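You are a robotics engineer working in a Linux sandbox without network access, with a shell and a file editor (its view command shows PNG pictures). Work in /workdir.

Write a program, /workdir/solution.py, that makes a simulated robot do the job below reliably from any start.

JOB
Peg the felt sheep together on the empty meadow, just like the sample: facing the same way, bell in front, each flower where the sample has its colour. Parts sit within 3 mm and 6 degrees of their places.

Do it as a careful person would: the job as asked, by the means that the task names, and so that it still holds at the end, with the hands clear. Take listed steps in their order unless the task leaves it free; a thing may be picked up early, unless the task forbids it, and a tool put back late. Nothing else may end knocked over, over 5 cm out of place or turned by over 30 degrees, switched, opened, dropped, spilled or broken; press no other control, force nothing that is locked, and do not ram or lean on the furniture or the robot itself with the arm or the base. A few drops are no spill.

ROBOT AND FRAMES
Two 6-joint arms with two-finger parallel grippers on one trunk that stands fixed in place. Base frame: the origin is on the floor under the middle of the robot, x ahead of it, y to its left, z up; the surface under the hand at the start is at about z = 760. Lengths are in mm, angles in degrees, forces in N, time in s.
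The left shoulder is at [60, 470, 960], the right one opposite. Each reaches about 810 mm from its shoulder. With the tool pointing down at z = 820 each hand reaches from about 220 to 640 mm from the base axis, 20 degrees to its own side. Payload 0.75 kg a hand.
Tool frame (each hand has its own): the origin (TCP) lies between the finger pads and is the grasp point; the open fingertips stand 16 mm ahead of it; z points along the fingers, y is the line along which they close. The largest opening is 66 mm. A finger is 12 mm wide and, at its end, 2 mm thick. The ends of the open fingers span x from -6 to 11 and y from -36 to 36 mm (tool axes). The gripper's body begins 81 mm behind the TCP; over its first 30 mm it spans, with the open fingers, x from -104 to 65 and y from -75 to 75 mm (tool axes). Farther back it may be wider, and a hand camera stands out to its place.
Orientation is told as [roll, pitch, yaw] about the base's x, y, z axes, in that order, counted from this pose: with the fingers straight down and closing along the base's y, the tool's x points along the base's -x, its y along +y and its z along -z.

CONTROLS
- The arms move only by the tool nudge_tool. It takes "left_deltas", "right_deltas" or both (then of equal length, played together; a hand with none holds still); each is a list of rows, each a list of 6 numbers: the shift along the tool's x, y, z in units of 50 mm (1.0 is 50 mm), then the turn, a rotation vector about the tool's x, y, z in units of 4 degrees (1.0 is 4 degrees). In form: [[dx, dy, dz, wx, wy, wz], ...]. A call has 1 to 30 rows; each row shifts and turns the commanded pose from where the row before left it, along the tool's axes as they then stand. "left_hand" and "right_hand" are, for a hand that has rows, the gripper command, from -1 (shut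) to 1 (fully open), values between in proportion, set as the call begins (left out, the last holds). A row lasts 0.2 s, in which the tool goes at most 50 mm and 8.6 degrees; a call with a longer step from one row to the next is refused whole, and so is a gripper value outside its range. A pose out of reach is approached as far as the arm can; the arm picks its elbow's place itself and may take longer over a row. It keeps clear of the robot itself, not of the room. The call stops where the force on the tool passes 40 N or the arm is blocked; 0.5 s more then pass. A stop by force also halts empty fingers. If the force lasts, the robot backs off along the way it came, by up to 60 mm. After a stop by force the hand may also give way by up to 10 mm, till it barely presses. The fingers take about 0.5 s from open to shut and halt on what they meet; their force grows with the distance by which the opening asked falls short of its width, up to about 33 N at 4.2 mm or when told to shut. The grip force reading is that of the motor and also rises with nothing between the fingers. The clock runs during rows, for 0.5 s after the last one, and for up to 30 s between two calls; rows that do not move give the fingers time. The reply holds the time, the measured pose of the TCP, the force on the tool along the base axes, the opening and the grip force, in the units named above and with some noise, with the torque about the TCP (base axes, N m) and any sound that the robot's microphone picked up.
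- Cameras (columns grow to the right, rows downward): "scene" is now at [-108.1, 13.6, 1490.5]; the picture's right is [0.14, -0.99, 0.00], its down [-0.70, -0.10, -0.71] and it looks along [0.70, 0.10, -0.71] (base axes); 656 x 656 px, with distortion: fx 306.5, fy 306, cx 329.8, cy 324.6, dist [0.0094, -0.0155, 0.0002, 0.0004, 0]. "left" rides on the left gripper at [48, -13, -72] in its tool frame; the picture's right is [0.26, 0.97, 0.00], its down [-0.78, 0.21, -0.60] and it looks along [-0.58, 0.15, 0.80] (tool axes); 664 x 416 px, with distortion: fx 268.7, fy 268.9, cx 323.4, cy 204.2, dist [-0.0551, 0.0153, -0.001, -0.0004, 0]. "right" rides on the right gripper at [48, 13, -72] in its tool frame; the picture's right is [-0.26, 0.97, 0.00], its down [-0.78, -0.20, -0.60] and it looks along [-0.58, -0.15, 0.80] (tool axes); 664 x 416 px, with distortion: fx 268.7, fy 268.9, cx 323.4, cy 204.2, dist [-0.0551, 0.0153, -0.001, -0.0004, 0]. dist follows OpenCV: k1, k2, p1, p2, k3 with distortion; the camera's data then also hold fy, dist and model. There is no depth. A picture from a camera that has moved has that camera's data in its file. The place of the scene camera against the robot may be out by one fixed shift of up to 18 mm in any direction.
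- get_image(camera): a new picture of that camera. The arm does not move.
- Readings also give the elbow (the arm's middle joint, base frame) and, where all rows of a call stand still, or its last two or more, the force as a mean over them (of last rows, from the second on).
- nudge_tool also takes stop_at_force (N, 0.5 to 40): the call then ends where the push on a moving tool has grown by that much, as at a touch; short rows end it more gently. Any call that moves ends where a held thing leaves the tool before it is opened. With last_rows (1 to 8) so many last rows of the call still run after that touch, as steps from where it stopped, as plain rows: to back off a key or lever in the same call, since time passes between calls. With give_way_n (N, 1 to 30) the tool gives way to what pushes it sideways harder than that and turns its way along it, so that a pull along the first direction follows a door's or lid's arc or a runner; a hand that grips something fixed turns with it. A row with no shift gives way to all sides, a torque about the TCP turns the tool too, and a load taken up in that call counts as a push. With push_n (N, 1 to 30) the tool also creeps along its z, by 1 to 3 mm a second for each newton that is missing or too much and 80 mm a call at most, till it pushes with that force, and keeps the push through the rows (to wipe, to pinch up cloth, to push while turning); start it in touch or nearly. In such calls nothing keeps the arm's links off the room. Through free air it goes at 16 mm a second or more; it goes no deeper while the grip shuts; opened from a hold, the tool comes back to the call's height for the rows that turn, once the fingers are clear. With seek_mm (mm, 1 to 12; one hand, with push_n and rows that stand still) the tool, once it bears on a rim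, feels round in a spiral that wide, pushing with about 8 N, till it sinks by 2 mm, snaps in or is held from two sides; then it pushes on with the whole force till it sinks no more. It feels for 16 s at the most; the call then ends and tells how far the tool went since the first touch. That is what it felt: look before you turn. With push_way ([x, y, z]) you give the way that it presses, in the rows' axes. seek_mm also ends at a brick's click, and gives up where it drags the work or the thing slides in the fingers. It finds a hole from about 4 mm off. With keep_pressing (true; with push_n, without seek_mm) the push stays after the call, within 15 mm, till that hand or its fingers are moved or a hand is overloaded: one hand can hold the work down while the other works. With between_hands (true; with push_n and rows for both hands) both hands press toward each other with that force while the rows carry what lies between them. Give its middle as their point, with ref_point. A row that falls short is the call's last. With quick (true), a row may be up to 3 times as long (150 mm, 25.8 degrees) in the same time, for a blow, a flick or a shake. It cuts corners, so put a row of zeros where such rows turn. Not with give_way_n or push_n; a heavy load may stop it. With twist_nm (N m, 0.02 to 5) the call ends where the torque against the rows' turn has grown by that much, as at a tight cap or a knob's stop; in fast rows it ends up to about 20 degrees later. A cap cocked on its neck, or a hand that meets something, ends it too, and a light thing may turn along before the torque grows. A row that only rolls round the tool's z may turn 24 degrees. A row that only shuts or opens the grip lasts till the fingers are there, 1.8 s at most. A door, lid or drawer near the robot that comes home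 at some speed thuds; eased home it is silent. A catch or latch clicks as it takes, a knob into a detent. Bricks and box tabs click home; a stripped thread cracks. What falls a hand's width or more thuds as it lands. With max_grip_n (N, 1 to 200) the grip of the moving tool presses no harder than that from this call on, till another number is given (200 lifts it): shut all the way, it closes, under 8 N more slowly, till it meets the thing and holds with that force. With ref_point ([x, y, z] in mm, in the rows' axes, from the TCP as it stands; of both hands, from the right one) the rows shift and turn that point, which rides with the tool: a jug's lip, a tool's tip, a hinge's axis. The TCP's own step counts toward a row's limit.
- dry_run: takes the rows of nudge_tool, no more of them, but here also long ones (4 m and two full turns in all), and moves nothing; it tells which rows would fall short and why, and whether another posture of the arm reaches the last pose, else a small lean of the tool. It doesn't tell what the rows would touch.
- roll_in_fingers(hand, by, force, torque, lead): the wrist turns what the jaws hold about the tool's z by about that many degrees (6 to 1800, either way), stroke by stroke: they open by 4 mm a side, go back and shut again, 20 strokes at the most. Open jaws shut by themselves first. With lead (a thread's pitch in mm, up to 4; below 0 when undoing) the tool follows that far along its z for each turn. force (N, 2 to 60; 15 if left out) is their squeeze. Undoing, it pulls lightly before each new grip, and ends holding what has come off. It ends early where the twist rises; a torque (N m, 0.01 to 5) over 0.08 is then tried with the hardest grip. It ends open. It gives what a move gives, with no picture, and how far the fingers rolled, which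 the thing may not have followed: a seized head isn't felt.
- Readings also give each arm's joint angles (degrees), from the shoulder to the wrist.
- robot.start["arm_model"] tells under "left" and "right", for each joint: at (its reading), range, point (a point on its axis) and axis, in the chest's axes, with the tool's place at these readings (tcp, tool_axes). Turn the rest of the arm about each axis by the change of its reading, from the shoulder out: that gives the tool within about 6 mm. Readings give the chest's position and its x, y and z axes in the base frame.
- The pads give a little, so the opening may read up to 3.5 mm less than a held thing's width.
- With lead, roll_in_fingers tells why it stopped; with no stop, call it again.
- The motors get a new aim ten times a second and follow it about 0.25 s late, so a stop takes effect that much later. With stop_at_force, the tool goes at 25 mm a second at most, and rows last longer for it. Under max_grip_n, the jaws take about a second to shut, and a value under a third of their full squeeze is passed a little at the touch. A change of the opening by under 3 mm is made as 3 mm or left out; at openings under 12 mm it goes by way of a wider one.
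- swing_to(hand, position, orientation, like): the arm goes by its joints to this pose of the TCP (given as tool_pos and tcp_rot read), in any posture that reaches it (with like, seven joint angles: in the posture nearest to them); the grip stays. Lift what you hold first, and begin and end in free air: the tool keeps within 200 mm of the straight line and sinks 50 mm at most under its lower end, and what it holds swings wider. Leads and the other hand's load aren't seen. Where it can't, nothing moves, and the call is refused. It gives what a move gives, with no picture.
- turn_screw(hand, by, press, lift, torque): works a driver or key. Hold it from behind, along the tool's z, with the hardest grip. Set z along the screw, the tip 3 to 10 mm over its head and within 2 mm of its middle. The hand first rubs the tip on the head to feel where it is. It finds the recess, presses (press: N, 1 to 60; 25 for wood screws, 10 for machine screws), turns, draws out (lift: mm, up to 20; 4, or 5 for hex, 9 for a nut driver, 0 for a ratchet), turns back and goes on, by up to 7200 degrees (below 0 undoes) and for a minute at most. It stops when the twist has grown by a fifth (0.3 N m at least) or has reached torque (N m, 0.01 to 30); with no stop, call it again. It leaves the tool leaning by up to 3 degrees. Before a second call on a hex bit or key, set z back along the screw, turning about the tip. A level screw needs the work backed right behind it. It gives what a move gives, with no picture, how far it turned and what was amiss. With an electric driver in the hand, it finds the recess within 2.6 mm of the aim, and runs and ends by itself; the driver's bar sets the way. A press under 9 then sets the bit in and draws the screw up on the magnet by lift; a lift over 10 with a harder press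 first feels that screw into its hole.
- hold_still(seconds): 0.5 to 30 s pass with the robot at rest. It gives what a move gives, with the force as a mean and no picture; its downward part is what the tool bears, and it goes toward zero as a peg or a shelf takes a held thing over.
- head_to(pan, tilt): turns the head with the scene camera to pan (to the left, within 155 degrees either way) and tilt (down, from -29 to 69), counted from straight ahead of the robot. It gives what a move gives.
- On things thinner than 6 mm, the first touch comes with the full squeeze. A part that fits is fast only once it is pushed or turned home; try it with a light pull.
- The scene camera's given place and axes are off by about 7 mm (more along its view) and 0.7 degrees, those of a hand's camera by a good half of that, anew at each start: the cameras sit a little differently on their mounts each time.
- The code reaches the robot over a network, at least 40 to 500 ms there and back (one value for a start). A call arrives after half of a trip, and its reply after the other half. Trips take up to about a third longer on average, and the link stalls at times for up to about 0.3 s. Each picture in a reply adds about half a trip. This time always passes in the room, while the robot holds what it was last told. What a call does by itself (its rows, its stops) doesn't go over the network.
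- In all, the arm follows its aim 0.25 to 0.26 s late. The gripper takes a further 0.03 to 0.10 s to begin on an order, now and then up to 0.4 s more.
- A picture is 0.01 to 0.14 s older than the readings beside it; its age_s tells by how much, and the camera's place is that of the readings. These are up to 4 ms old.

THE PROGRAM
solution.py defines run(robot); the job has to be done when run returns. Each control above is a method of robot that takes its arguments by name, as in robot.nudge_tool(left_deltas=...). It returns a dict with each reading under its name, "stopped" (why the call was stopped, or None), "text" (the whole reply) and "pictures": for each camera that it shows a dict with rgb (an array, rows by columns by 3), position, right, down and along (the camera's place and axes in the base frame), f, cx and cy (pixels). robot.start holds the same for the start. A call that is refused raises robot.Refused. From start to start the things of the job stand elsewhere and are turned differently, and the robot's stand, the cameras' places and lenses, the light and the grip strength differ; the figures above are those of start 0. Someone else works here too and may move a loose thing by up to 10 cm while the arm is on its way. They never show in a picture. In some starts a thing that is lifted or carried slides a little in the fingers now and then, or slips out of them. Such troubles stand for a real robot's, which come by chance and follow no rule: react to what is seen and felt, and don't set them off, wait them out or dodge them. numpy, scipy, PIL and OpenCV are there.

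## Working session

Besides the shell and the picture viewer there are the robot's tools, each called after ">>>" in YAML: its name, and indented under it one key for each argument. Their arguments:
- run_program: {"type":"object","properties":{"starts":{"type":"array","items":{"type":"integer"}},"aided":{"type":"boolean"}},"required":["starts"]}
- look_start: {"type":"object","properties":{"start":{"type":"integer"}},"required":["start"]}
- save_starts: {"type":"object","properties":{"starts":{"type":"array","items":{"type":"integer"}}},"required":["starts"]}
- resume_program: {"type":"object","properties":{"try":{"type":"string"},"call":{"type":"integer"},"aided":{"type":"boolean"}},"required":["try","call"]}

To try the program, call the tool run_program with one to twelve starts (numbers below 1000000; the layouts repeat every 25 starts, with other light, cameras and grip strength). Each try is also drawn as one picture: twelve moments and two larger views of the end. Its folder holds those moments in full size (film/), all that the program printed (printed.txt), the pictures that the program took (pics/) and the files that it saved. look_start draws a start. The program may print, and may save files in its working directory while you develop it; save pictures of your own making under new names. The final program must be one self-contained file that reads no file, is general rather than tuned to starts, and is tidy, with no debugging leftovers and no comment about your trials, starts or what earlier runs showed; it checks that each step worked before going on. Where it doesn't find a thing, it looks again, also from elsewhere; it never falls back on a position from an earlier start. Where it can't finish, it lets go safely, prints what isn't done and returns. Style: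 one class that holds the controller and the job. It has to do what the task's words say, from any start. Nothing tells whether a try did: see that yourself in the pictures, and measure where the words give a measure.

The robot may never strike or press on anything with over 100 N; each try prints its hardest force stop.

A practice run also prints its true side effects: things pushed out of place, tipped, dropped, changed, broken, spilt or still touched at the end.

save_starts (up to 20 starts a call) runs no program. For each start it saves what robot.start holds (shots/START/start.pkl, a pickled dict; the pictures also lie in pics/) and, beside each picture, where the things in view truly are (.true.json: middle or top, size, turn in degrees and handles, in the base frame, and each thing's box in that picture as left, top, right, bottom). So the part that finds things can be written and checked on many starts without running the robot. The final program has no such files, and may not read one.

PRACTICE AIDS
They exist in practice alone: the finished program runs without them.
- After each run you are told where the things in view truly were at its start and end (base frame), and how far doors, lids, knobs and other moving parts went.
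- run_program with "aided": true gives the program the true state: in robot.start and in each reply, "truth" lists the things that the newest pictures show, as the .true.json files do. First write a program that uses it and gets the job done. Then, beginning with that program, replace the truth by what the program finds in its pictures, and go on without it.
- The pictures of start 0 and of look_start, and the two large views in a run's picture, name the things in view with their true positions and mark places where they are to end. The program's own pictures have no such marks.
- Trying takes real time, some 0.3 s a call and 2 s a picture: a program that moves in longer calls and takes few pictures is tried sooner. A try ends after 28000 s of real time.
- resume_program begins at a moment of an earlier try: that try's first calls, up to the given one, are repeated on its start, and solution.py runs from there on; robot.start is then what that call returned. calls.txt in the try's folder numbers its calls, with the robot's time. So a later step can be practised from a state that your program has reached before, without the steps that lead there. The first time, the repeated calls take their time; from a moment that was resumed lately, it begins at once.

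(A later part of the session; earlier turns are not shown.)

```bash
cd /workdir && wc -l src/*.py && cat src/a_geom.py src/b_shapes.py
```

```text
   165 src/a_geom.py
   455 src/b_shapes.py
   400 src/c_vision.py
   285 src/e_motion.py
   295 src/f_survey.py
   142 src/g_plan.py
   360 src/h_job.py
  2102 total
"""Peg the felt sheep together on the empty meadow, like the sample.

Lengths are in mm, angles in degrees, poses are 4 x 4 matrices in the base frame.
"""
import contextlib
import functools
import itertools
from types import SimpleNamespace as Record

import cv2
import numpy as np
from scipy import ndimage
from scipy.optimize import least_squares
from scipy.spatial import ConvexHull, KDTree
from scipy.spatial.transform import Rotation

TABLE = 760.0
HANDS = ("left", "right")
OTHER = {"left": "right", "right": "left"}
FULL_OPEN = 66.0


# ---------------------------------------------------------------- geometry

def shift(x=0.0, y=0.0, z=0.0):
    pose = np.eye(4)
    pose[:3, 3] = x, y, z
    return pose


def turn(axis, angle):
    """Rotation about one axis; an array of angles gives an array of poses."""
    angle = np.radians(angle)
    i, j = {"x": (1, 2), "y": (2, 0), "z": (0, 1)}[axis]
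    pose = np.zeros(np.shape(angle) + (4, 4)) + np.eye(4)
    pose[..., i, i] = pose[..., j, j] = np.cos(angle)
    pose[..., j, i] = np.sin(angle)
    pose[..., i, j] = -np.sin(angle)
    return pose


def twist(six):
    """Pose from a shift and a rotation vector."""
    pose = shift(*six[:3])
    pose[:3, :3] = Rotation.from_rotvec(np.radians(six[3:])).as_matrix()
    return pose


def untwist(pose):
    return np.r_[pose[:3, 3], np.degrees(Rotation.from_matrix(pose[:3, :3]).as_rotvec())]


def inv(pose):
    return np.linalg.inv(pose)


def carry(pose, points):
    """Points (n x 3) moved by one pose, or by each of an array of poses."""
    return np.asarray(points, float) @ np.swapaxes(pose[..., :3, :3], -1, -2) + (
        pose[..., None, :3, 3] if pose.ndim > 2 else pose[:3, 3])


def norm(vectors):
    return np.linalg.norm(vectors, axis=-1)


def ramp(value, zero, one):
    return np.clip((value - zero) / (one - zero), 0, 1)


def heading(vector):
    return np.degrees(np.arctan2(vector[1], vector[0]))


def angle_between(a, b):
    return np.degrees(np.arccos(np.clip(np.sum(a * b, -1) / norm(a) / norm(b), -1, 1)))


def difference(pose, reference):
    """Shift and rotation, in base axes, that lead from the reference to the pose."""
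    return np.r_[pose[:3, 3] - reference[:3, 3], untwist(pose @ inv(reference))[3:]]


def blend(a, b, share):
    step = difference(b, a) * share
    return shift(*(a[:3, 3] + step[:3])) @ twist(np.r_[0, 0, 0, step[3:]]) @ shift(*-a[:3, 3]) @ a


def align(model, seen):
    """The level pose that lays the model's points best on those seen, and how far each is then off."""
    model, seen = (np.asarray(points, float)[:, :2] @ [1, 1j] for points in (model, seen))
    spin = np.exp(1j * np.angle(np.vdot(model - model.mean(), seen - seen.mean())))
    origin = seen.mean() - spin * model.mean()
    return shift(origin.real, origin.imag, TABLE) @ turn("z", np.angle(spin, True)), np.abs(origin + spin * model - seen)


def pointing(azimuth, lean, spin=0.0):
    """Tool orientation: the fingers lean from straight down toward the azimuth."""
    return turn("z", azimuth) @ turn("y", -np.asarray(lean)) @ turn("z", spin) @ turn("y", 180.0)


# ---------------------------------------------------------------- arm kinematics

def arm_geometry(start, hand):
    """Link lengths and joint ranges of a six-joint arm with a spherical wrist."""
    model = start["arm_model"][hand]
    points = np.array(model["point"]) + start["chest position"]
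    shoulder, elbow, wrist = points[1], points[3], points[5]
    bend = angle_between(elbow - shoulder, wrist - elbow) - model["at"][3]
    return Record(
        shoulder=shoulder, upper=norm(elbow - shoulder), fore=norm(wrist - elbow), crank=-bend,
        tool=norm(np.array(model["tcp"]) + start["chest position"] - wrist),
        sense=np.sign(model["axis"][0][2]), range=np.array(model["range"])[[0, 1, 3, 4, 5, 6]])


def forward(arm, joints):
    """Frames of the elbow, the wrist and the tool."""
    q = np.moveaxis(np.asarray(joints, float), -1, 0)
    elbow = (shift(*arm.shoulder) @ turn("z", arm.sense * q[0]) @ turn("y", q[1] + arm.crank)
             @ shift(z=arm.upper))
    wrist = elbow @ turn("y", q[2] - arm.crank) @ shift(z=arm.fore)
    tool = (wrist @ turn("z", arm.sense * q[3]) @ turn("y", q[4]) @ turn("z", arm.sense * q[5])
            @ shift(z=arm.tool))
    return elbow, wrist, tool


def inverse(arm, tool):
    """Joint angles with the elbow up and the wrist bent down; NaN where out of reach."""
    reach = tool[..., :3, 3] - arm.tool * tool[..., :3, 2] - arm.shoulder
    azimuth = np.degrees(np.arctan2(reach[..., 1], reach[..., 0]))
    with np.errstate(invalid="ignore"):
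        bend = np.arccos((norm(reach) ** 2 - arm.upper ** 2 - arm.fore ** 2) / (2 * arm.upper * arm.fore))
    upper = np.degrees(np.arctan2(norm(reach[..., :2]), reach[..., 2])
                       - np.arctan2(arm.fore * np.sin(bend), arm.upper + arm.fore * np.cos(bend)))
    bend = np.degrees(bend)
    rest = turn("y", -upper - bend) @ turn("z", -azimuth) @ tool
    return np.stack([
        arm.sense * azimuth, upper - arm.crank, bend + arm.crank,
        arm.sense * np.degrees(np.arctan2(rest[..., 1, 2], rest[..., 0, 2])),
        np.degrees(np.arccos(np.clip(rest[..., 2, 2], -1, 1))),
        arm.sense * np.degrees(np.arctan2(rest[..., 2, 1], -rest[..., 2, 0]))], -1)


def senses(path):
    """For each step of a path, the way in which each joint turns or has last turned."""
    ways = [np.zeros(6)]
    for step in np.diff(path, axis=0):
        ways.append(np.where(np.abs(step) > 0.004, np.sign(step), ways[-1]))
    return np.array(ways[1:])


def read_pose(reply, hand):
    roll, pitch, yaw = reply[hand + "_tcp_rot"]
    return (shift(*reply[hand + "_tool_pos"]) @ turn("z", yaw) @ turn("y", pitch) @ turn("x", roll)
            @ turn("y", 180.0))


def read_joints(arm, reply, hand):
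    """The joint angles that agree best with the rounded readings of both the joints and the tool."""
    joints = np.delete(reply[hand + "_joint angles"], 2)
    here, *moved = forward(arm, joints + np.r_[np.zeros((1, 6)), 0.01 * np.eye(6)])[2]
    weights = np.array([1, 1, 1, 0.7, 0.7, 0.7])
    rows = np.array([difference(pose, here) * weights / 0.01 for pose in moved]).T
    return joints + np.linalg.solve(rows.T @ rows + 2 * np.eye(6),
                                    rows.T @ (difference(read_pose(reply, hand), here) * weights))

# ---------------------------------------------------------------- shapes
# A shape is a list of convex pieces. A piece with a facing is a mark or a hole's mouth on another.

class Thing(Record):
    """A record that is equal to itself alone."""
    __eq__, __ne__, __hash__ = object.__eq__, object.__ne__, object.__hash__


def piece(points, stuff, facing=None, on=0, trust=1.0, like=None):
    points = np.array(points, float)
    centre = (points.min(0) + points.max(0)) / 2
    solid = facing is None
    return Record(points=points, stuff=stuff, like=like or stuff, on=on, trust=trust, solid=solid, cloud=None,
                  facing=None if solid else np.array(facing, float), centre=centre,
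                  radius=norm(points - centre).max(),
                  planes=np.unique(ConvexHull(points).equations.round(4), axis=0) if solid else None)


def ring(a, b=None, z=0.0, x=0.0, y=0.0, count=20):
    angle = np.linspace(0, 2 * np.pi, count, endpoint=False)
    grow = 2 / (1 + np.cos(np.pi / count))
    return np.c_[x + grow * a * np.cos(angle), y + grow * (b or a) * np.sin(angle), np.full(count, z)]


def turned(*profile, x=0.0, y=0.0):
    """Points of a round body from (height, radius) pairs."""
    return np.concatenate([ring(radius, z=z, x=x, y=y) for z, radius in profile])


def squared(*profile, x=0.0, y=0.0):
    """Points of a four-sided body from (height, half length, half width) triples."""
    return np.array([(x + i * a, y + j * b, z) for z, a, b in profile for i in (-1, 1) for j in (-1, 1)])


def ovoid(radii, centre=(0, 0, 0), power=2.0, count=140):
    k = np.arange(count) + 0.5
    z = 1 - 2 * k / count
    ways = np.c_[np.sqrt(1 - z * z) * np.cos(2.39996 * k), np.sqrt(1 - z * z) * np.sin(2.39996 * k), z]
    ways /= np.sum(np.abs(ways) ** power, 1)[:, None] ** (1 / power)
    return ways * (1 + 1.7 / count) * radii + centre


def place(shape, pose, doubt=(3, 3, 3, 3, 3, 3), floor=-np.inf):
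    """A shape at a pose that may be out by the doubt, in the axes of its pivot; what lies below the floor is hidden."""
    return Thing(shape=shape, pose=pose, doubt=np.array(doubt, float), pivot=shift(*shape[0].centre), floor=floor)


def squashed(shape, middle, axis, factor):
    """A shape pressed flatter along an axis."""
    return [piece(old.points + np.outer((old.points - middle) @ axis, axis) * (factor - 1),
                  old.stuff, old.facing, old.on, old.trust, old.like) for old in shape]


def cloud(thing):
    """Points spread over a thing's surface, in the base frame."""
    solids = [piece for piece in thing.shape if piece.solid]
    for piece in solids:
        if piece.cloud is None:
            gap = np.clip(piece.radius / 12, 3, 9)
            patches = []
            for corners in piece.points[ConvexHull(piece.points).simplices]:
                steps = int(norm(corners - np.roll(corners, 1, 0)).max() / gap * 1.5) + 1
                i, j = np.triu_indices(steps + 1)
                patches.append(np.c_[i, j - i, steps - j] @ corners / steps)
            points = np.concatenate(patches)
            piece.cloud = points[np.unique(np.round(points / gap), axis=0, return_index=True)[1]]
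    return carry(thing.pose, np.concatenate([piece.cloud for piece in solids]))


def clearance(shape, pose, points, enough=40.0):
    """Least distance between a shape at this pose and the points; below zero where they overlap."""
    local = carry(inv(pose), points)
    least = enough
    for piece in shape:
        if piece.solid:
            near = local[np.sum((local - piece.centre) ** 2, 1) < (piece.radius + max(least, 0)) ** 2]
            if len(near):
                beyond = (near @ piece.planes[:, :3].T + piece.planes[:, 3]).max(1)
                least = min(least, np.maximum(beyond, norm(near - piece.centre) - piece.radius).min())
    return least


def lowest(shape, poses):
    return (poses[..., 2, :3] @ np.concatenate([piece.points for piece in shape]).T).min(-1) + poses[..., 2, 3]


@functools.lru_cache(None)
def gripper(opening):
    """The gripper about the point between its fingers; the first four pieces are the fingers."""
    tip = [(x, y, FINGERTIP) for x in (-5, 5) for y in (0, 1.7)]
    middle = [(-16.3, 3, -16), (13.8, 3, -16), (-14, 15.5, -16), (11.4, 15.3, -16)]
    root = [(x, y, z) for x, z in ((-33, -52), (-27, -82), (25, -50), (27, -82)) for y in (9, 31)]
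    fingers = [piece((np.array(points) + [0, opening / 2, 0]) * [1, side, 1], stuff, like="finger")
               for side in (1, -1) for points, stuff in ((tip + middle, "finger"), (middle + root, None))]
    return fingers + GRIPPER_BODY


FINGERTIP = 16.0
GRIPPER_BODY = [piece(points, None, like="finger") for points in (
    squared((-81, 33, 76), (-112, 40, 76), x=-3),
    squared((-112, 30, 28), (-220, 34, 34), x=-3),
    squared((-62, 14, 24), (-98, 20, 24), x=48),
    squared((-106, 12, 24), (-125, 38, 24), (-162, 38, 24), x=-70) + np.repeat([[-25, 0, 0], [0, 0, 0]], [4, 8], 0))]
FOREARM = [piece(turned((-330, 42), (30, 42)), None, like="finger")]
UP, DOWN = (0, 0, 1), (0, 0, -1)
LEG_HOLES = [(8 + i * 19, 14 + j * 11) for i in (-1, 1) for j in (-1, 1)]
FLOWER_HOLES = [(-54, -12), (-24, -35), (14, -38), (48, -25)]
MEADOW_TOP = 20.0
MEADOW = [
    piece(np.r_[ring(68.6, 51, z=MEADOW_TOP, count=40), ring(70.1, 52.5, z=17.9, count=40)], "grass", trust=0.2),
    piece(np.r_[ring(75, 57, count=30), ring(75, 57, z=16, count=30)], None, like="bark")
] + [piece(ring(radius, z=MEADOW_TOP, x=x, y=y), "not grass", UP)
     for holes, radius in ((LEG_HOLES, 6.0), (FLOWER_HOLES, 3.45)) for x, y in holes]


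def mark(stuff, centre, azimuth, rise, points, on=0, trust=1.0):
    """A flat mark on a piece, looking toward this azimuth and this high above the level."""
    frame = shift(*centre) @ turn("z", azimuth) @ turn("y", 90 - rise)
    return piece(carry(frame, points), stuff, frame[:3, 2], on, trust)


def on_skull(points):
    """These points, lifted or lowered onto the top of the head."""
    inside = 1 - np.sum(((points[:, :2] - SKULL_CENTRE[:2]) / SKULL_RADII[:2]) ** 2, 1)
    return np.c_[points[:, :2], SKULL_CENTRE[2] + SKULL_RADII[2] * np.sqrt(inside)]


def flower(colour):
    petal = ovoid((4.2, 4.7, 4.2), (7.5, 0, 37.4), count=50)
    return [piece(turned((0, 2.4), (0.8, 2.9), (36, 2.9)), "stem")] + [
        piece(carry(turn("z", angle), petal), colour, trust=0.4) for angle in range(0, 360, 60)
    ] + [piece(ovoid((5, 5, 4.5), (0, 0, 38.5), count=50), None, like=colour)]


NECK, TAIL = -27.6, 32.5
SKULL_CENTRE, SKULL_RADII = np.array([3.9, 0, 15.9]), np.array([24.3, 18.2, 19.1])
CROWN, EAR_SLOT = -2.0, (12.9, 9.6)
LEG = [piece(turned((0, 3.8), (2.6, 5.5), (53.4, 5.5), (56, 3.8)), "black")]
BODY, STANDING_BODY = ([
    piece(ovoid((44.1, 27.6, 22.2), (0, 0, 21.2), 3.9, 200), "wool", trust=0.15),
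    piece(squared((46, 4.4, 4.4), (69.6, 4.4, 4.4), (70.5, 3.8, 3.8), x=NECK), "peg", trust=peg_trust),
    piece(turned((40, 14), (46, 14), x=NECK), None, like="wool"),
    mark("pit", (TAIL, 0, 42.5), 0, 78, ring(3.3, count=12))] for peg_trust in (0.25, 1.0))
COLLAR = [
    piece(turned((0, 14), (1, 15), (7.7, 15), (8.7, 14)), "red", trust=0.5),
    piece(ovoid((4, 4, 4), (-18.6, 0, 4.5), count=80), "gold"),
    piece(squared((8.7, 4.7, 4.7)), "pit", UP)]
HEAD = [
    piece(np.maximum(ovoid(SKULL_RADII, SKULL_CENTRE), [-99, -99, 0]), "black", trust=0.4),
    piece(np.r_[ovoid((5.5, 9.8, 10.3), (-21.7, 0, 10.2)), ovoid((12.4, 14.4, 12.9), (-8.7, 0, 13.9))],
          "black", trust=0.4),
    piece(on_skull(ring(3.3, x=CROWN, count=12)), "pit", (-0.2, 0, 1)),
    mark("skin", (-26.9, 0, 13.8), 180, 20, ring(4.4, count=12), on=1)
] + [piece(on_skull(squared((0, 4.2, 2.5), x=EAR_SLOT[0], y=side * EAR_SLOT[1])), "pit", (0.1, 0.6 * side, 0.8))
     for side in (1, -1)
     ] + [mark("white", (-10.4, 12.1 * side, 23.2), 123 * side, 24, ring(4.6, count=12)) for side in (1, -1)]
EAR = [
    piece(carry(shift(0, 11.8, 14.3) @ turn("x", -3.3), ovoid((7.8, 14.6, 5.0), power=2.2)), "black", trust=0.6),
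    piece(squared((0, 3.3, 1.4), (1.3, 3.9, 2.0), (14, 3.9, 2.0)), "black"),
    mark("skin", (0, 14.7, 18.3), 90, 86.7, ring(9.4, 4.1, count=16))]
TUFT = [
    piece(ovoid((9.7, 9.7, 9.2), (0, 0, 19.7)), "wool", trust=0.2),
    piece(turned((0, 2.4), (0.8, 2.9), (14, 2.9)), "peg")]
COLOURS = ("yellow", "pink", "blue", "orange")
SHAPES = dict(leg=LEG, body=BODY, collar=COLLAR, head=HEAD, ear=EAR, tuft=TUFT,
< truncated lines 341-347 >
...RACK_TOP, 114, 40), x=60), None, like="rack")] + [
    piece(ring(radius, z=RACK_TOP, x=x, y=y), "pit", UP)
    for holes, radius in ((RACK_WIDE_HOLES, 6.0), (RACK_NARROW_HOLES, 3.45)) for x, y in holes]
RACKED = ("leg",) + COLOURS
PEGGED = RACKED + ("tuft",)
FLAT = ("ear", "collar")


def new_kind(stuffs, middle, radius, period, squeeze, fallen, usual=((0, 0),), tipping=()):
    """A kind of part.

    It shows as a blob of one of the stuffs, looks the same after a turn by the period about its axis (0: any turn) and is
    gripped with a force. The tilts are pairs of pitch and roll: in which it may lie after a fall, in which it usually
    rests, and from which it tips over when it is let go."""
    return Record(stuffs=stuffs.split(), middle=middle, radius=radius, period=period, squeeze=squeeze,
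                  fallen=list(fallen), usual=list(usual), tipping=list(tipping))


KINDS = dict(
    body=new_kind("wool", (0, 0, 21), 28, 360, 20, [(0, 90), (0, -90), (90, 0), (-90, 0), (-155, 0)]),
    **{colour: new_kind(colour, (0, 0, 37), 10, 60, 11, [(0, 78), (180, 0)]) for colour in COLOURS},
    collar=new_kind("red", (0, 0, 5), 14, 360, 8, [(0, 90)]),
    head=new_kind("black", (0, 0, 15), 18, 360, 15,
                  [(0, 90), (0, -90), (0, 180), (-20, 0), (0, 45), (0, -45), (0, 135), (0, -135)]),
    leg=new_kind("black", (0, 0, 32), 6, 0, 20, [(90, 0)]),
    ear=new_kind("skin black", (0, 10, 13), 9, 360, 9, [(73, 0), (-73, 0), (180, 0)],
                 usual=[(12.6, -28.4), (-12.6, -28.4)], tipping=[(0, -65), (0, -80), (0, 20)]),
    tuft=new_kind("wool", (0, 0, 19.7), 9, 0, 6, [(70, 0)]))


def resting(kind, tilts, spot, level, step=20):
    """Poses in which a part of this kind may rest on a level with its main blob over a spot."""
    info, poses = KINDS[kind], []
    for pitch, roll in tilts:
        period = info.period if (pitch, roll) in ((0, 0), (180, 0)) else 360
        for yaw in np.arange(0, max(period, 1), step):
            pose = turn("z", yaw) @ turn("x", roll) @ turn("y", pitch)
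            poses.append(shift(*(spot[:2] - carry(pose, info.middle)[:2]), level - lowest(SHAPES[kind], pose)) @ pose)
    return poses


def merged(things, frame):
    """One shape, in this frame, made of several things; what lies below their floors is cut off."""
    shape = []
    for thing in things:
        first = len(shape)
        for old in thing.shape:
            points = carry(thing.pose, old.points)
            if old.solid and points[:, 2].max() > thing.floor + 1:
                points[:, 2] = np.maximum(points[:, 2], thing.floor - 2)
            facing = None if old.solid else frame[:3, :3].T @ thing.pose[:3, :3] @ old.facing
            shape.append(piece(carry(inv(frame), points), old.stuff, facing, old.on + first, old.trust, old.like))
    return shape


def move_with(things, pose):
    """Let the first of these things go to this pose, and the others with it."""
    motion = pose @ inv(things[0].pose)
    for thing in things:
        thing.pose = motion @ thing.pose


def new_seat(kind, base, offset, depth, peck=3.5, tip=(0, 0, 0)):
    """A place for a part: its pose on a base, how deep it goes, how deep it is tried, and where its peg or hole is."""
    return Thing(kind=kind, base=base, offset=offset, depth=depth, peck=peck, tip=np.array(tip, float), part=None, tries=0)


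def sheep_seats(ground, colours, facing):
    """The seats of all parts on the seat that holds the meadow, in stages; within a stage the order is free."""
    body = new_seat("body", ground, shift(*np.mean(LEG_HOLES, 0), 50.7) @ turn("z", facing), 12, 5)
    head = new_seat("head", body, shift(NECK - 10, 0, 54.5), 16, 4, (10, 0, 0))
    return [[*(new_seat("leg", ground, shift(*hole, 6), 14) for hole in LEG_HOLES),
             *(new_seat(colour, ground, shift(*hole, 6), 14) for colour, hole in zip(colours, FLOWER_HOLES))],
            [body], [new_seat("tuft", body, shift(TAIL, 0, 32), 10.5)],
            [new_seat("collar", body, shift(NECK, 0, 45.5), 25, 5)], [head],
            [new_seat("ear", head, shift(EAR_SLOT[0], side * EAR_SLOT[1], 22.7) @ turn("z", 90 - 90 * side), 8)
             for side in (1, -1)],
            [new_seat("tuft", head, shift(CROWN, 0, 22), 12)]]


def seat_pose(seat):
    """Where a seat's part belongs, going by the nearest part below it that is there."""
    return (seat.base.part.pose if seat.base.part else seat_pose(seat.base)) @ seat.offset


def stand_in(seat):
    return place(SHAPES[seat.kind], seat_pose(seat))


def symmetries(kind):
    """The turns about its axis after which a part looks the same."""
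    return turn("z", np.arange(0, 360, KINDS[kind].period or 15))


def settled(seat, pose):
    """The pose right in a seat that is nearest to this one."""
    poses = seat_pose(seat) @ symmetries(seat.kind)
    return poses[np.argmax(np.sum(poses[:, :3, :3] * pose[:3, :3], (1, 2)))]


def mouth(seat, height=0.0):
    """The place where a part's peg or hole first meets its seat, or this high above it."""
    return carry(seat_pose(seat), seat.tip + [0, 0, seat.depth + height])


def seat_floor(seat):
    """The height below which a seated part is hidden."""
    return seat_pose(seat)[2, 3] + seat.depth + 2 if seat.kind in PEGGED + ("ear",) else -np.inf


def seat_error(seat, pose):
    """How far, in mm and in degrees, a part at this pose is from its seat; its height tells most."""
    error = inv(seat_pose(seat)) @ pose
    keyed = KINDS[seat.kind].period == 360
    middle = np.array(KINDS[seat.kind].middle) * (0.5 if seat.kind in COLOURS else 1)
    return (norm((carry(error, middle) - middle) * [0.55, 0.55, 1]),
            norm(untwist(error)[3:]) if keyed else angle_between(error[:3, 2], UP))


def sits_well(seat, pose, leeway=1.0):
    """Whether a part at this pose is in its seat, as far as pictures tell; an ear has play in its slot."""
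    distance, angle = seat_error(seat, pose)
    most_distance, most_angle = (4.5, 13) if seat.kind == "ear" else (3.5, 9)
    return distance < most_distance * leeway and angle < most_angle * leeway


def grasps_at(point, azimuths, width, cost, pads, leans=range(0, 180, 5), frame=np.eye(4)):
    """Grasps with a point between the pads, for a tool that leans toward these azimuths of a frame.

    The pads give places of the point on them, the best first: how far from their tips and how far below their middle."""
    return [(shift(*point) @ frame @ pointing(azimuth, lean) @ shift(-rise, 0, bite - FINGERTIP) @ turn("z", spin),
             point, width, cost + 0.3 * pads.index((bite, rise)))
            for azimuth, lean, (bite, rise), spin in itertools.product(azimuths, leans, pads, (0, 180))]


def ear_grasps():
    """An ear is taken by its width, length or thickness, in its own axes or in those of the table on which it lies."""
    pads, leans = ((6, 0), (4.5, 1), (3.5, 2.5), (3, 0)), range(0, 70, 5)
    rows = (grasps_at((0, 11, 14.4), (90, 270), 15.6, 0, pads)
            + grasps_at((0, 11, 14.4), (77, 103, 257, 283), 16.3, 1.0, pads[:3])
            + grasps_at((0, 11.8, 14.3), (0, 180), 29, 1.5, pads[1:]))
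    for side in (90, -90):
        rows += grasps_at((0, 15, 14.1), (270,), 9.9, 1.0, ((5, 0),), range(-20, 60, 5), turn("y", side))
    for pitch, roll in KINDS["ear"].usual:
        level = turn("y", -pitch) @ turn("x", -roll)
        rows += grasps_at((0, 11, 14.4), (90, 270), 15.6, 1.2, pads[:2], leans, level)
        rows += grasps_at((0, 11.5, 14.4), np.array([90, 270]) - np.sign(pitch) * 12, 16.6, 2.0, pads[:2], leans, level)
        rows += grasps_at((0, 12, 7.8), np.add.outer([0, 180], np.sign(pitch) * np.array([-18, -10, -2, 6, 12])).ravel(),
                          31.3, 2.0, ((2.5, 3.5),), leans, level)
    return rows


def askew(point, width, bite, tilts, azimuths=(0,)):
    """Grasps from all round for a fallen part, whose line of closing is tilted out of the part's own level."""
    return sum((grasps_at(point, (0, 180), width, 2.5, ((bite, 0),), range(0, 180, 10), turn("z", azimuth) @ turn("x", tilt))
                for azimuth in azimuths for tilt in tilts), [])


def grasp_set(rows):
    """Poses of the tool on a part, with the points between the pads, the widths and the costs.

    A grasp costs more if it has the hand's camera right over the part, which then hides its seat."""
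    pose, point, width, cost = map(np.array, zip(*rows))
    over = ramp(angle_between(carry(pose, [(45, 0, -72)])[:, 0], np.array(UP)), 28, 15)
    return Record(pose=pose, point=point, width=width, cost=cost + 0.6 * over)


ALL_ROUND, RIM_PADS = range(0, 360, 15), ((3, 0), (3, 3))
GRASPS = dict.fromkeys(COLOURS, grasp_set(
    grasps_at((0, 0, 37.4), range(0, 360, 60), 22, 0, ((9, 0), (5, 0)))
    + grasps_at((0, 0, 37.4), range(30, 360, 60), 23.4, 0.5, ((9, 0), (5, 0)))
    + askew((0, 0, 37.4), 21.2, 6, (20, -20), (0, 60, 120))
    + [row for frame in turn("z", np.arange(0, 360, 60)) for row in grasps_at(
        carry(frame, (7.5, 0, 37.4)), (0,), 8.4, 4.0, ((2.5, 0),), range(-50, 60, 10), frame @ turn("y", 90) @ turn("z", 90))]))
GRASPS.update(
    leg=grasp_set(grasps_at((0, 0, 47), ALL_ROUND, 11, 0, ((11, 0), (6, 0), (3.5, 0))) + askew((0, 0, 28), 56, 3.5, (90,))),
    body=grasp_set(sum((grasps_at((x, 0, 24), (0, 180), 55, abs(x) / 30, ((14, 0),)) for x in (0, -10, 10)), [])
                   + askew((10, 0, 21), 44, 10, (90,))),
    collar=grasp_set(grasps_at((0, 0, 4.4), [a for a in ALL_ROUND if abs(a % 180 - 90) > 35], 30, 0, RIM_PADS)
                     + grasps_at((0, 0, 4.4), (60, 120, 240, 300), 30, 1.0, RIM_PADS)
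                     + grasps_at((-3.8, 0, 4.4), (90, 270), 37.6, 1.5, RIM_PADS)),
    head=grasp_set(grasps_at((4, 0, 17), (0, 180), 36, 0, ((11, 0), (6, 0)))
                   + grasps_at((4, 0, 17), (12, -12, 168, 192), 36.5, 0.6, ((11, 0), (6, 0)))
                   + grasps_at((0.5, 0, 13), (90, 270), 55, 1.0, ((8, 0),))
                   + askew((4, 0, 17), 36, 8, (30, 60, 90, 120, 150))),
    ear=grasp_set(ear_grasps()),
    tuft=grasp_set(grasps_at((0, 0, 19.7), ALL_ROUND, 19.4, 0, ((6.5, 0), (4, 0)))
                   + askew((0, 0, 19.7), 19.2, 4, (30, -30), range(0, 180, 30)) + askew((0, 0, 14.5), 29, 4, (90,))))


# ---------------------------------------------------------------- room for the gripper

CELL, MARGINS = 0.5, (0.5, 1.5, 3.0, 5.5, 10.0, 15.0)
HOP = 2.5


def relief(things):
    """Maps of how high these things stand, each grown by one of the margins."""
    solids = [(carry(thing.pose, piece.points)[:, :2], piece.planes @ inv(thing.pose))
              for thing in things for piece in thing.shape if piece.solid]
    corners = np.concatenate([points for points, _ in solids])
    origin = corners.min(0) - 20
    heights = np.zeros(((corners.max(0) + 20 - origin) / CELL).astype(int), np.float32)
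    for points, planes in solids:
        window = tuple(slice(int(span.min()), int(span.max()) + 1) for span in (points - origin).T / CELL)
        slope = np.where(np.abs(planes[:, 2]) < 1e-6, 1e-6, planes[:, 2])
        levels = -((origin + CELL * (np.stack(np.mgrid[window], -1) + 0.5)) @ planes[:, :2].T + planes[:, 3]) / slope
        top, bottom = levels[..., slope > 0].min(-1), levels[..., slope < 0].max(-1)
        heights[window] = np.maximum(heights[window], top * (top > bottom))
    maps = [heights]
    for step in np.diff(MARGINS, prepend=0):
        disc = cv2.getStructuringElement(cv2.MORPH_ELLIPSE, (round(2 * step / CELL) + 1,) * 2)
        maps.append(cv2.dilate(maps[-1], disc) + np.float32(step))
    return Record(origin=origin, maps=np.stack(maps[1:], -1))


def headroom(land, points):
    """For each margin, how far a set of points could sink before it comes that near to the things of a relief."""
    size, points = land.maps.shape, np.moveaxis(points, -2, 0).astype(np.float32)
    rows, columns = (np.clip(((points[..., k] - land.origin[k]) / CELL).astype(int), 0, size[k] - 1) for k in (0, 1))
    return (points[..., 2:] - land.maps.reshape(-1, size[2]).take(rows * size[1] + columns, 0)).min(0)


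def thinned(shape, gap):
    points = cloud(place(shape, np.eye(4)))
    return points[np.unique(np.round(points / gap), axis=0, return_index=True)[1]]


FINGER_POINTS = np.r_[np.linspace((-5, 0, FINGERTIP), (5, 0, FINGERTIP), 5),
                      np.linspace((-5, 1.7, FINGERTIP), (5, 1.7, FINGERTIP), 5),
                      [point for point in thinned(gripper(0)[:1], 3) if point[2] > 5],
                      [point for point in thinned(gripper(0)[:1], 6) if point[2] <= 5], thinned(gripper(0)[1:2], 14)]
BODY_POINTS = thinned(GRIPPER_BODY, 18)
OUTER_POINTS = np.concatenate([piece.points for piece in gripper(FULL_OPEN)])
BASE_EDGE, BASE_MARGIN = (150.0, 800.0), 42.0


def base_gap(poses):
    """How much farther the gripper is from the robot's base than the robot demands."""
    near = poses[..., 0, 3] < 380
    gap = np.full(near.shape, 99.0)
    gap[near] = norm(np.maximum(carry(poses[near], OUTER_POINTS)[..., ::2] - BASE_EDGE, 0)).min(-1) - BASE_MARGIN
    return gap


def finger_points(poses, openings):
    points = FINGER_POINTS + np.multiply.outer(openings, [[0, 0.5, 0]])
    return carry(poses, np.concatenate([points, points * [1, -1, 1]], -2))


def withdrawn(poses, distance):
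    """The tool raised by a distance, in the plane of its pads."""
    up = np.array(UP) - poses[..., :3, 1] * poses[..., 2:3, 1]
    moved = poses.copy()
    moved[..., :3, 3] += distance * up / norm(up)[..., None]
    return moved


def room_cost(land, poses, widths, play, spare=0.0):
    """What it costs that things are near the gripper as it holds these widths and opens by the play.

    It may stay higher by up to the spare; how much higher it has to stay is given too."""
    opened = np.minimum(widths + play, FULL_OPEN)
    points = np.concatenate([finger_points(poses, widths - 2), finger_points(poses, opened),
                             finger_points(withdrawn(poses, 14), opened)], -2)
    fingers, body = headroom(land, points)[..., :4], headroom(land, carry(poses, BODY_POINTS))[..., 3:]
    short = -np.minimum(np.minimum(fingers[..., 0], body[..., 0]), np.minimum(points[..., 2].min(-1) - TABLE - 0.4, 0))
    near = -np.concatenate([fingers[..., 1:], body[..., 1:]], -1) - short[..., None]
    cost = np.clip(near / np.diff(MARGINS), 0, 1) @ [0.8, 0.5, 0.2, 1.0, 0.4] + 2.5 * short / max(spare, 1)
    return np.where(short <= spare, cost, np.inf), short


def hop_cost(seat):
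    """What it costs to put a part down on its way; the more, the more often that has been done for this seat."""
    return HOP + max(seat.tries - 2, 0)


def best_way(part, costs, detours=None):
    """The hand and the grasp that cost least."""
    hand, k = np.unravel_index(np.argmin(costs), costs.shape)
    grasps = GRASPS[part.kind]
    return Record(part=part, hand=HANDS[hand], pose=grasps.pose[k], point=grasps.point[k], width=grasps.width[k],
                  cost=costs[hand, k], detours=detours)
```

```bash
cd /workdir && cat src/g_plan.py
```

```text
    # ------------------------------------------------------------ choosing grasps
    # Tables of costs have one row for each hand and one column for each grasp.

    def reach_cost(self, hand, poses):
        """What it costs to hold the tool at these poses and a little above them; a stretched arm is less steady."""
        costs, lean = np.full(len(poses), np.inf), angle_between(poses[:, :3, 2], np.array(DOWN))
        fair = np.flatnonzero(lean < MOST_LEAN)
        fair = fair[lowest(GRIPPER_BODY, poses[fair]) > TABLE + 5]
        costs[fair] = self.strain(hand, poses[fair]) + (lean[fair] / 50) ** 2 + ramp(lean[fair], 58, MOST_LEAN)
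        fair = np.isfinite(costs)
        elbow = self.joints_for(hand, poses[fair])[:, 2]
        costs[fair] += (0.5 * self.strain(hand, shift(z=HOVER) @ poses[fair])
                        + 3 * ramp(elbow, 65, 25) ** 2 + 3 * ramp(elbow, 40, 25))
        return costs

    def hold_costs(self, land, poses, widths, play=OPEN_PLAY, spare=0.0):
        """What it costs to hold these widths with the tool at these poses, among the things of a relief."""
        costs = np.array([self.reach_cost(hand, poses) for hand in HANDS])
        fair = np.isfinite(costs).any(0)
        if fair.any():
            costs[:, fair] += room_cost(land, poses[fair], np.broadcast_to(widths, fair.shape)[fair], play, spare)[0]
        return costs

    def seat_costs(self, land, seat, grasps):
        """What it costs to fill a seat with these grasps, for each of the part's symmetries."""
        tools = (seat_pose(seat) @ symmetries(seat.kind)[:, None] @ grasps.pose).reshape(-1, 4, 4)
        keys = tools.reshape(-1, 16) @ np.sqrt(np.arange(2, 18))
        _, first, same = np.unique(keys.round(5), return_index=True, return_inverse=True)
        count = len(grasps.width)
        costs = self.hold_costs(land, tools[first], grasps.width[first % count], RELEASE_PLAY, seat.depth - seat.peck)
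        return costs[:, same].reshape(2, -1, count)

    def onward_costs(self, seat, things):
        """What it costs to fill a seat among these things."""
        return self.seat_costs(relief(things), seat, GRASPS[seat.kind]).min(1)

    def own_costs(self, kind):
        """What each grasp of a kind costs by itself; one like a grasp that has failed costs more."""
        grasps = GRASPS[kind]
        return grasps.cost + sum(1.5 * ramp(norm((grasps.pose - pose)[:, :3, 1:3].reshape(-1, 6)), 0.6, 0.2)
                                 for failed, pose in self.failures if failed == kind)

    def pick_costs(self, part, also=()):
        """What it costs to take a part; the fingertips may come to rest on what it lies on."""
        land, grasps = relief(self.without(part) + list(also)), GRASPS[part.kind]
        return self.hold_costs(land, part.pose @ grasps.pose, grasps.width, spare=PICK_SPARE) + self.own_costs(part.kind)

    def order_of(self, seats, earlier):
        """An order for the seats of a stage in which those filled first are least in the way."""
        def cost_as_last(seat):
            others = [stand_in(other) for other in earlier + seats if other is not seat]
            return np.min(self.onward_costs(seat, self.built + others) + GRASPS[seat.kind].cost) + 0.5 * (seat.kind in COLOURS)

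        seats, order = list(seats), []
        while len(seats) > 1:
            order.insert(0, min(seats, key=cost_as_last))
            seats.remove(order[0])
        return seats + order

    def free_spots(self, things, count=8):
        """Places on the table, well apart, that are far from these things and near the robot."""
        table = ConvexHull(self.table).equations
        grid = np.stack(np.meshgrid(np.arange(240, 660, 15), np.arange(-330, 330, 15)), -1).reshape(-1, 2)
        grid = grid[(grid @ table[:, :2].T + table[:, 2]).max(1) < -5]
        room = KDTree(np.concatenate([cloud(thing)[:, :2] for thing in things])).query(grid)[0]
        spots = []
        for spot in grid[np.argsort(0.1 * norm(grid - [360, 0]) - np.minimum(room, 60))]:
            if all(norm(spot - other) > 65 for other in spots):
                spots.append(spot)
        return [np.r_[spot, TABLE] for spot in spots[:count]]

    def rests_for(self, part, things, land):
        """Free places where a part can be put down on its way: poses on the table or the rack, and seats in the rack."""
        kind, info, rack, rests = part.kind, KINDS[part.kind], self.rack.part, []
        spots, points = self.free_spots(things), thinned(SHAPES[kind], 12)
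        if rack and kind in ("body", "head", "collar"):
            spots += list(carry(rack.pose, [(x, 0, RACK_TOP) for x in (19, 78, 138)]))
        for tilts, step, cost, steady in ((info.usual * (kind not in PEGGED), 15, 0.0, True),
                                          (info.fallen * (part.upset or kind == "tuft"), 30, 2.0, True),
                                          (info.tipping * part.upset, 30, 9.0, False)):
            for spot in spots:
                rests += [Record(pose=pose, seat=None, cost=cost, steady=steady)
                          for pose in resting(kind, tilts, spot, spot[2], step)
                          if headroom(land, carry(pose, points))[MARGINS.index(10)] > -10.5]
        holes = RACK_WIDE_HOLES if kind in ("leg", "ear") else RACK_NARROW_HOLES if kind in PEGGED else []
        for hole, yaw in itertools.product(holes if rack else (), range(0, 360, 15)):
            seat = new_seat(kind, self.rack, shift(*hole, RACK_FLOOR + (kind == "ear")) @ turn("z", yaw), 9)
            if all(norm(thing.pose[:2, 3] - seat_pose(seat)[:2, 3]) > 30 for thing in self.loose if thing is not part):
                rests.append(Record(pose=seat_pose(seat), seat=seat, cost=1.0, steady=True))
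        return rests

    def detours(self, part, onward, hop=HOP, also=()):
        """The rests for a part, what it costs to get on from each, and the costs of going by way of the best one.

        The way from a rest may lead over further rests; each time the part is put down costs a hop.
        Where the part tips over, the way on is not known, and the rest's own cost stands for it."""
        things, grasps, own = self.without(part) + list(also), GRASPS[part.kind], self.own_costs(part.kind)
        land = relief(things)
        rests = self.rests_for(part, things, land)
        holds = np.array([self.hold_costs(land, rest.pose @ grasps.pose, grasps.width)
                          for rest in rests]).reshape(-1, *onward.shape)
        costs = np.full(onward.shape, np.inf)
        for _ in range(3):
            values = np.where([rest.steady for rest in rests], (holds + own + np.minimum(onward, costs)).min((1, 2)), hop)
            values += [hop + rest.cost for rest in rests]
            costs = (holds + values[:, None, None]).min(0, initial=np.inf)
        return Record(land=land, rests=rests, values=values, costs=costs)

    def best_rest(self, hand, detours, spare=REST_SPARE):
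        """The best place to put down the part in the fingers."""
        part, best = self.arms[hand].holds, Record(cost=np.inf)
        for rest, value in zip(detours.rests, np.minimum(detours.values, 30)):
            turns = symmetries(part.kind) if part.kind in PEGGED else np.eye(4)[None]
            tools = rest.pose @ turns @ inv(part.in_hand)
            costs = self.hold_costs(detours.land, tools, part.width, RELEASE_PLAY, spare)[HANDS.index(hand)] + value
            if costs.min() < best.cost:
                best = Record(cost=costs.min(), rest=rest, symmetry=turns[np.argmin(costs)], land=detours.land)
        return best

    def choose_way(self, seat, onward):
        """The part, the hand and the grasp with which to begin filling a seat."""
        picks = {part: self.pick_costs(part) for part in self.loose if part.kind == seat.kind}
        hop, ideal = hop_cost(seat), np.min(onward + GRASPS[seat.kind].cost)
        best = min((best_way(part, costs + onward) for part, costs in picks.items()),
                   key=lambda way: way.cost, default=Record(cost=np.inf))
        for part in sorted(picks, key=lambda part: picks[part].min())[:2]:
            if best.cost > hop + 1 + picks[part].min() + ideal:
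                detours = self.detours(part, onward, hop)
                best = min(best, best_way(part, picks[part] + detours.costs, detours), key=lambda way: way.cost)
        return best

    def held_way(self, hand, seat, onward, detours):
        """How the part in the fingers goes on: into its seat, or to a rest, with one of its symmetries."""
        part = self.arms[hand].holds
        hold = Record(pose=inv(part.in_hand)[None], width=np.array([part.width]))
        costs = self.seat_costs(relief(self.things), seat, hold)[HANDS.index(hand), :, 0]
        way = Record(cost=costs.min(), rest=Record(seat=seat), symmetry=symmetries(part.kind)[np.argmin(costs)])
        if way.cost > hop_cost(seat) + 3 + np.min(onward + GRASPS[part.kind].cost):
            detours = detours or self.detours(part, onward, hop_cost(seat))
            way = min(way, self.best_rest(hand, detours), key=lambda way: way.cost)
        return way
```

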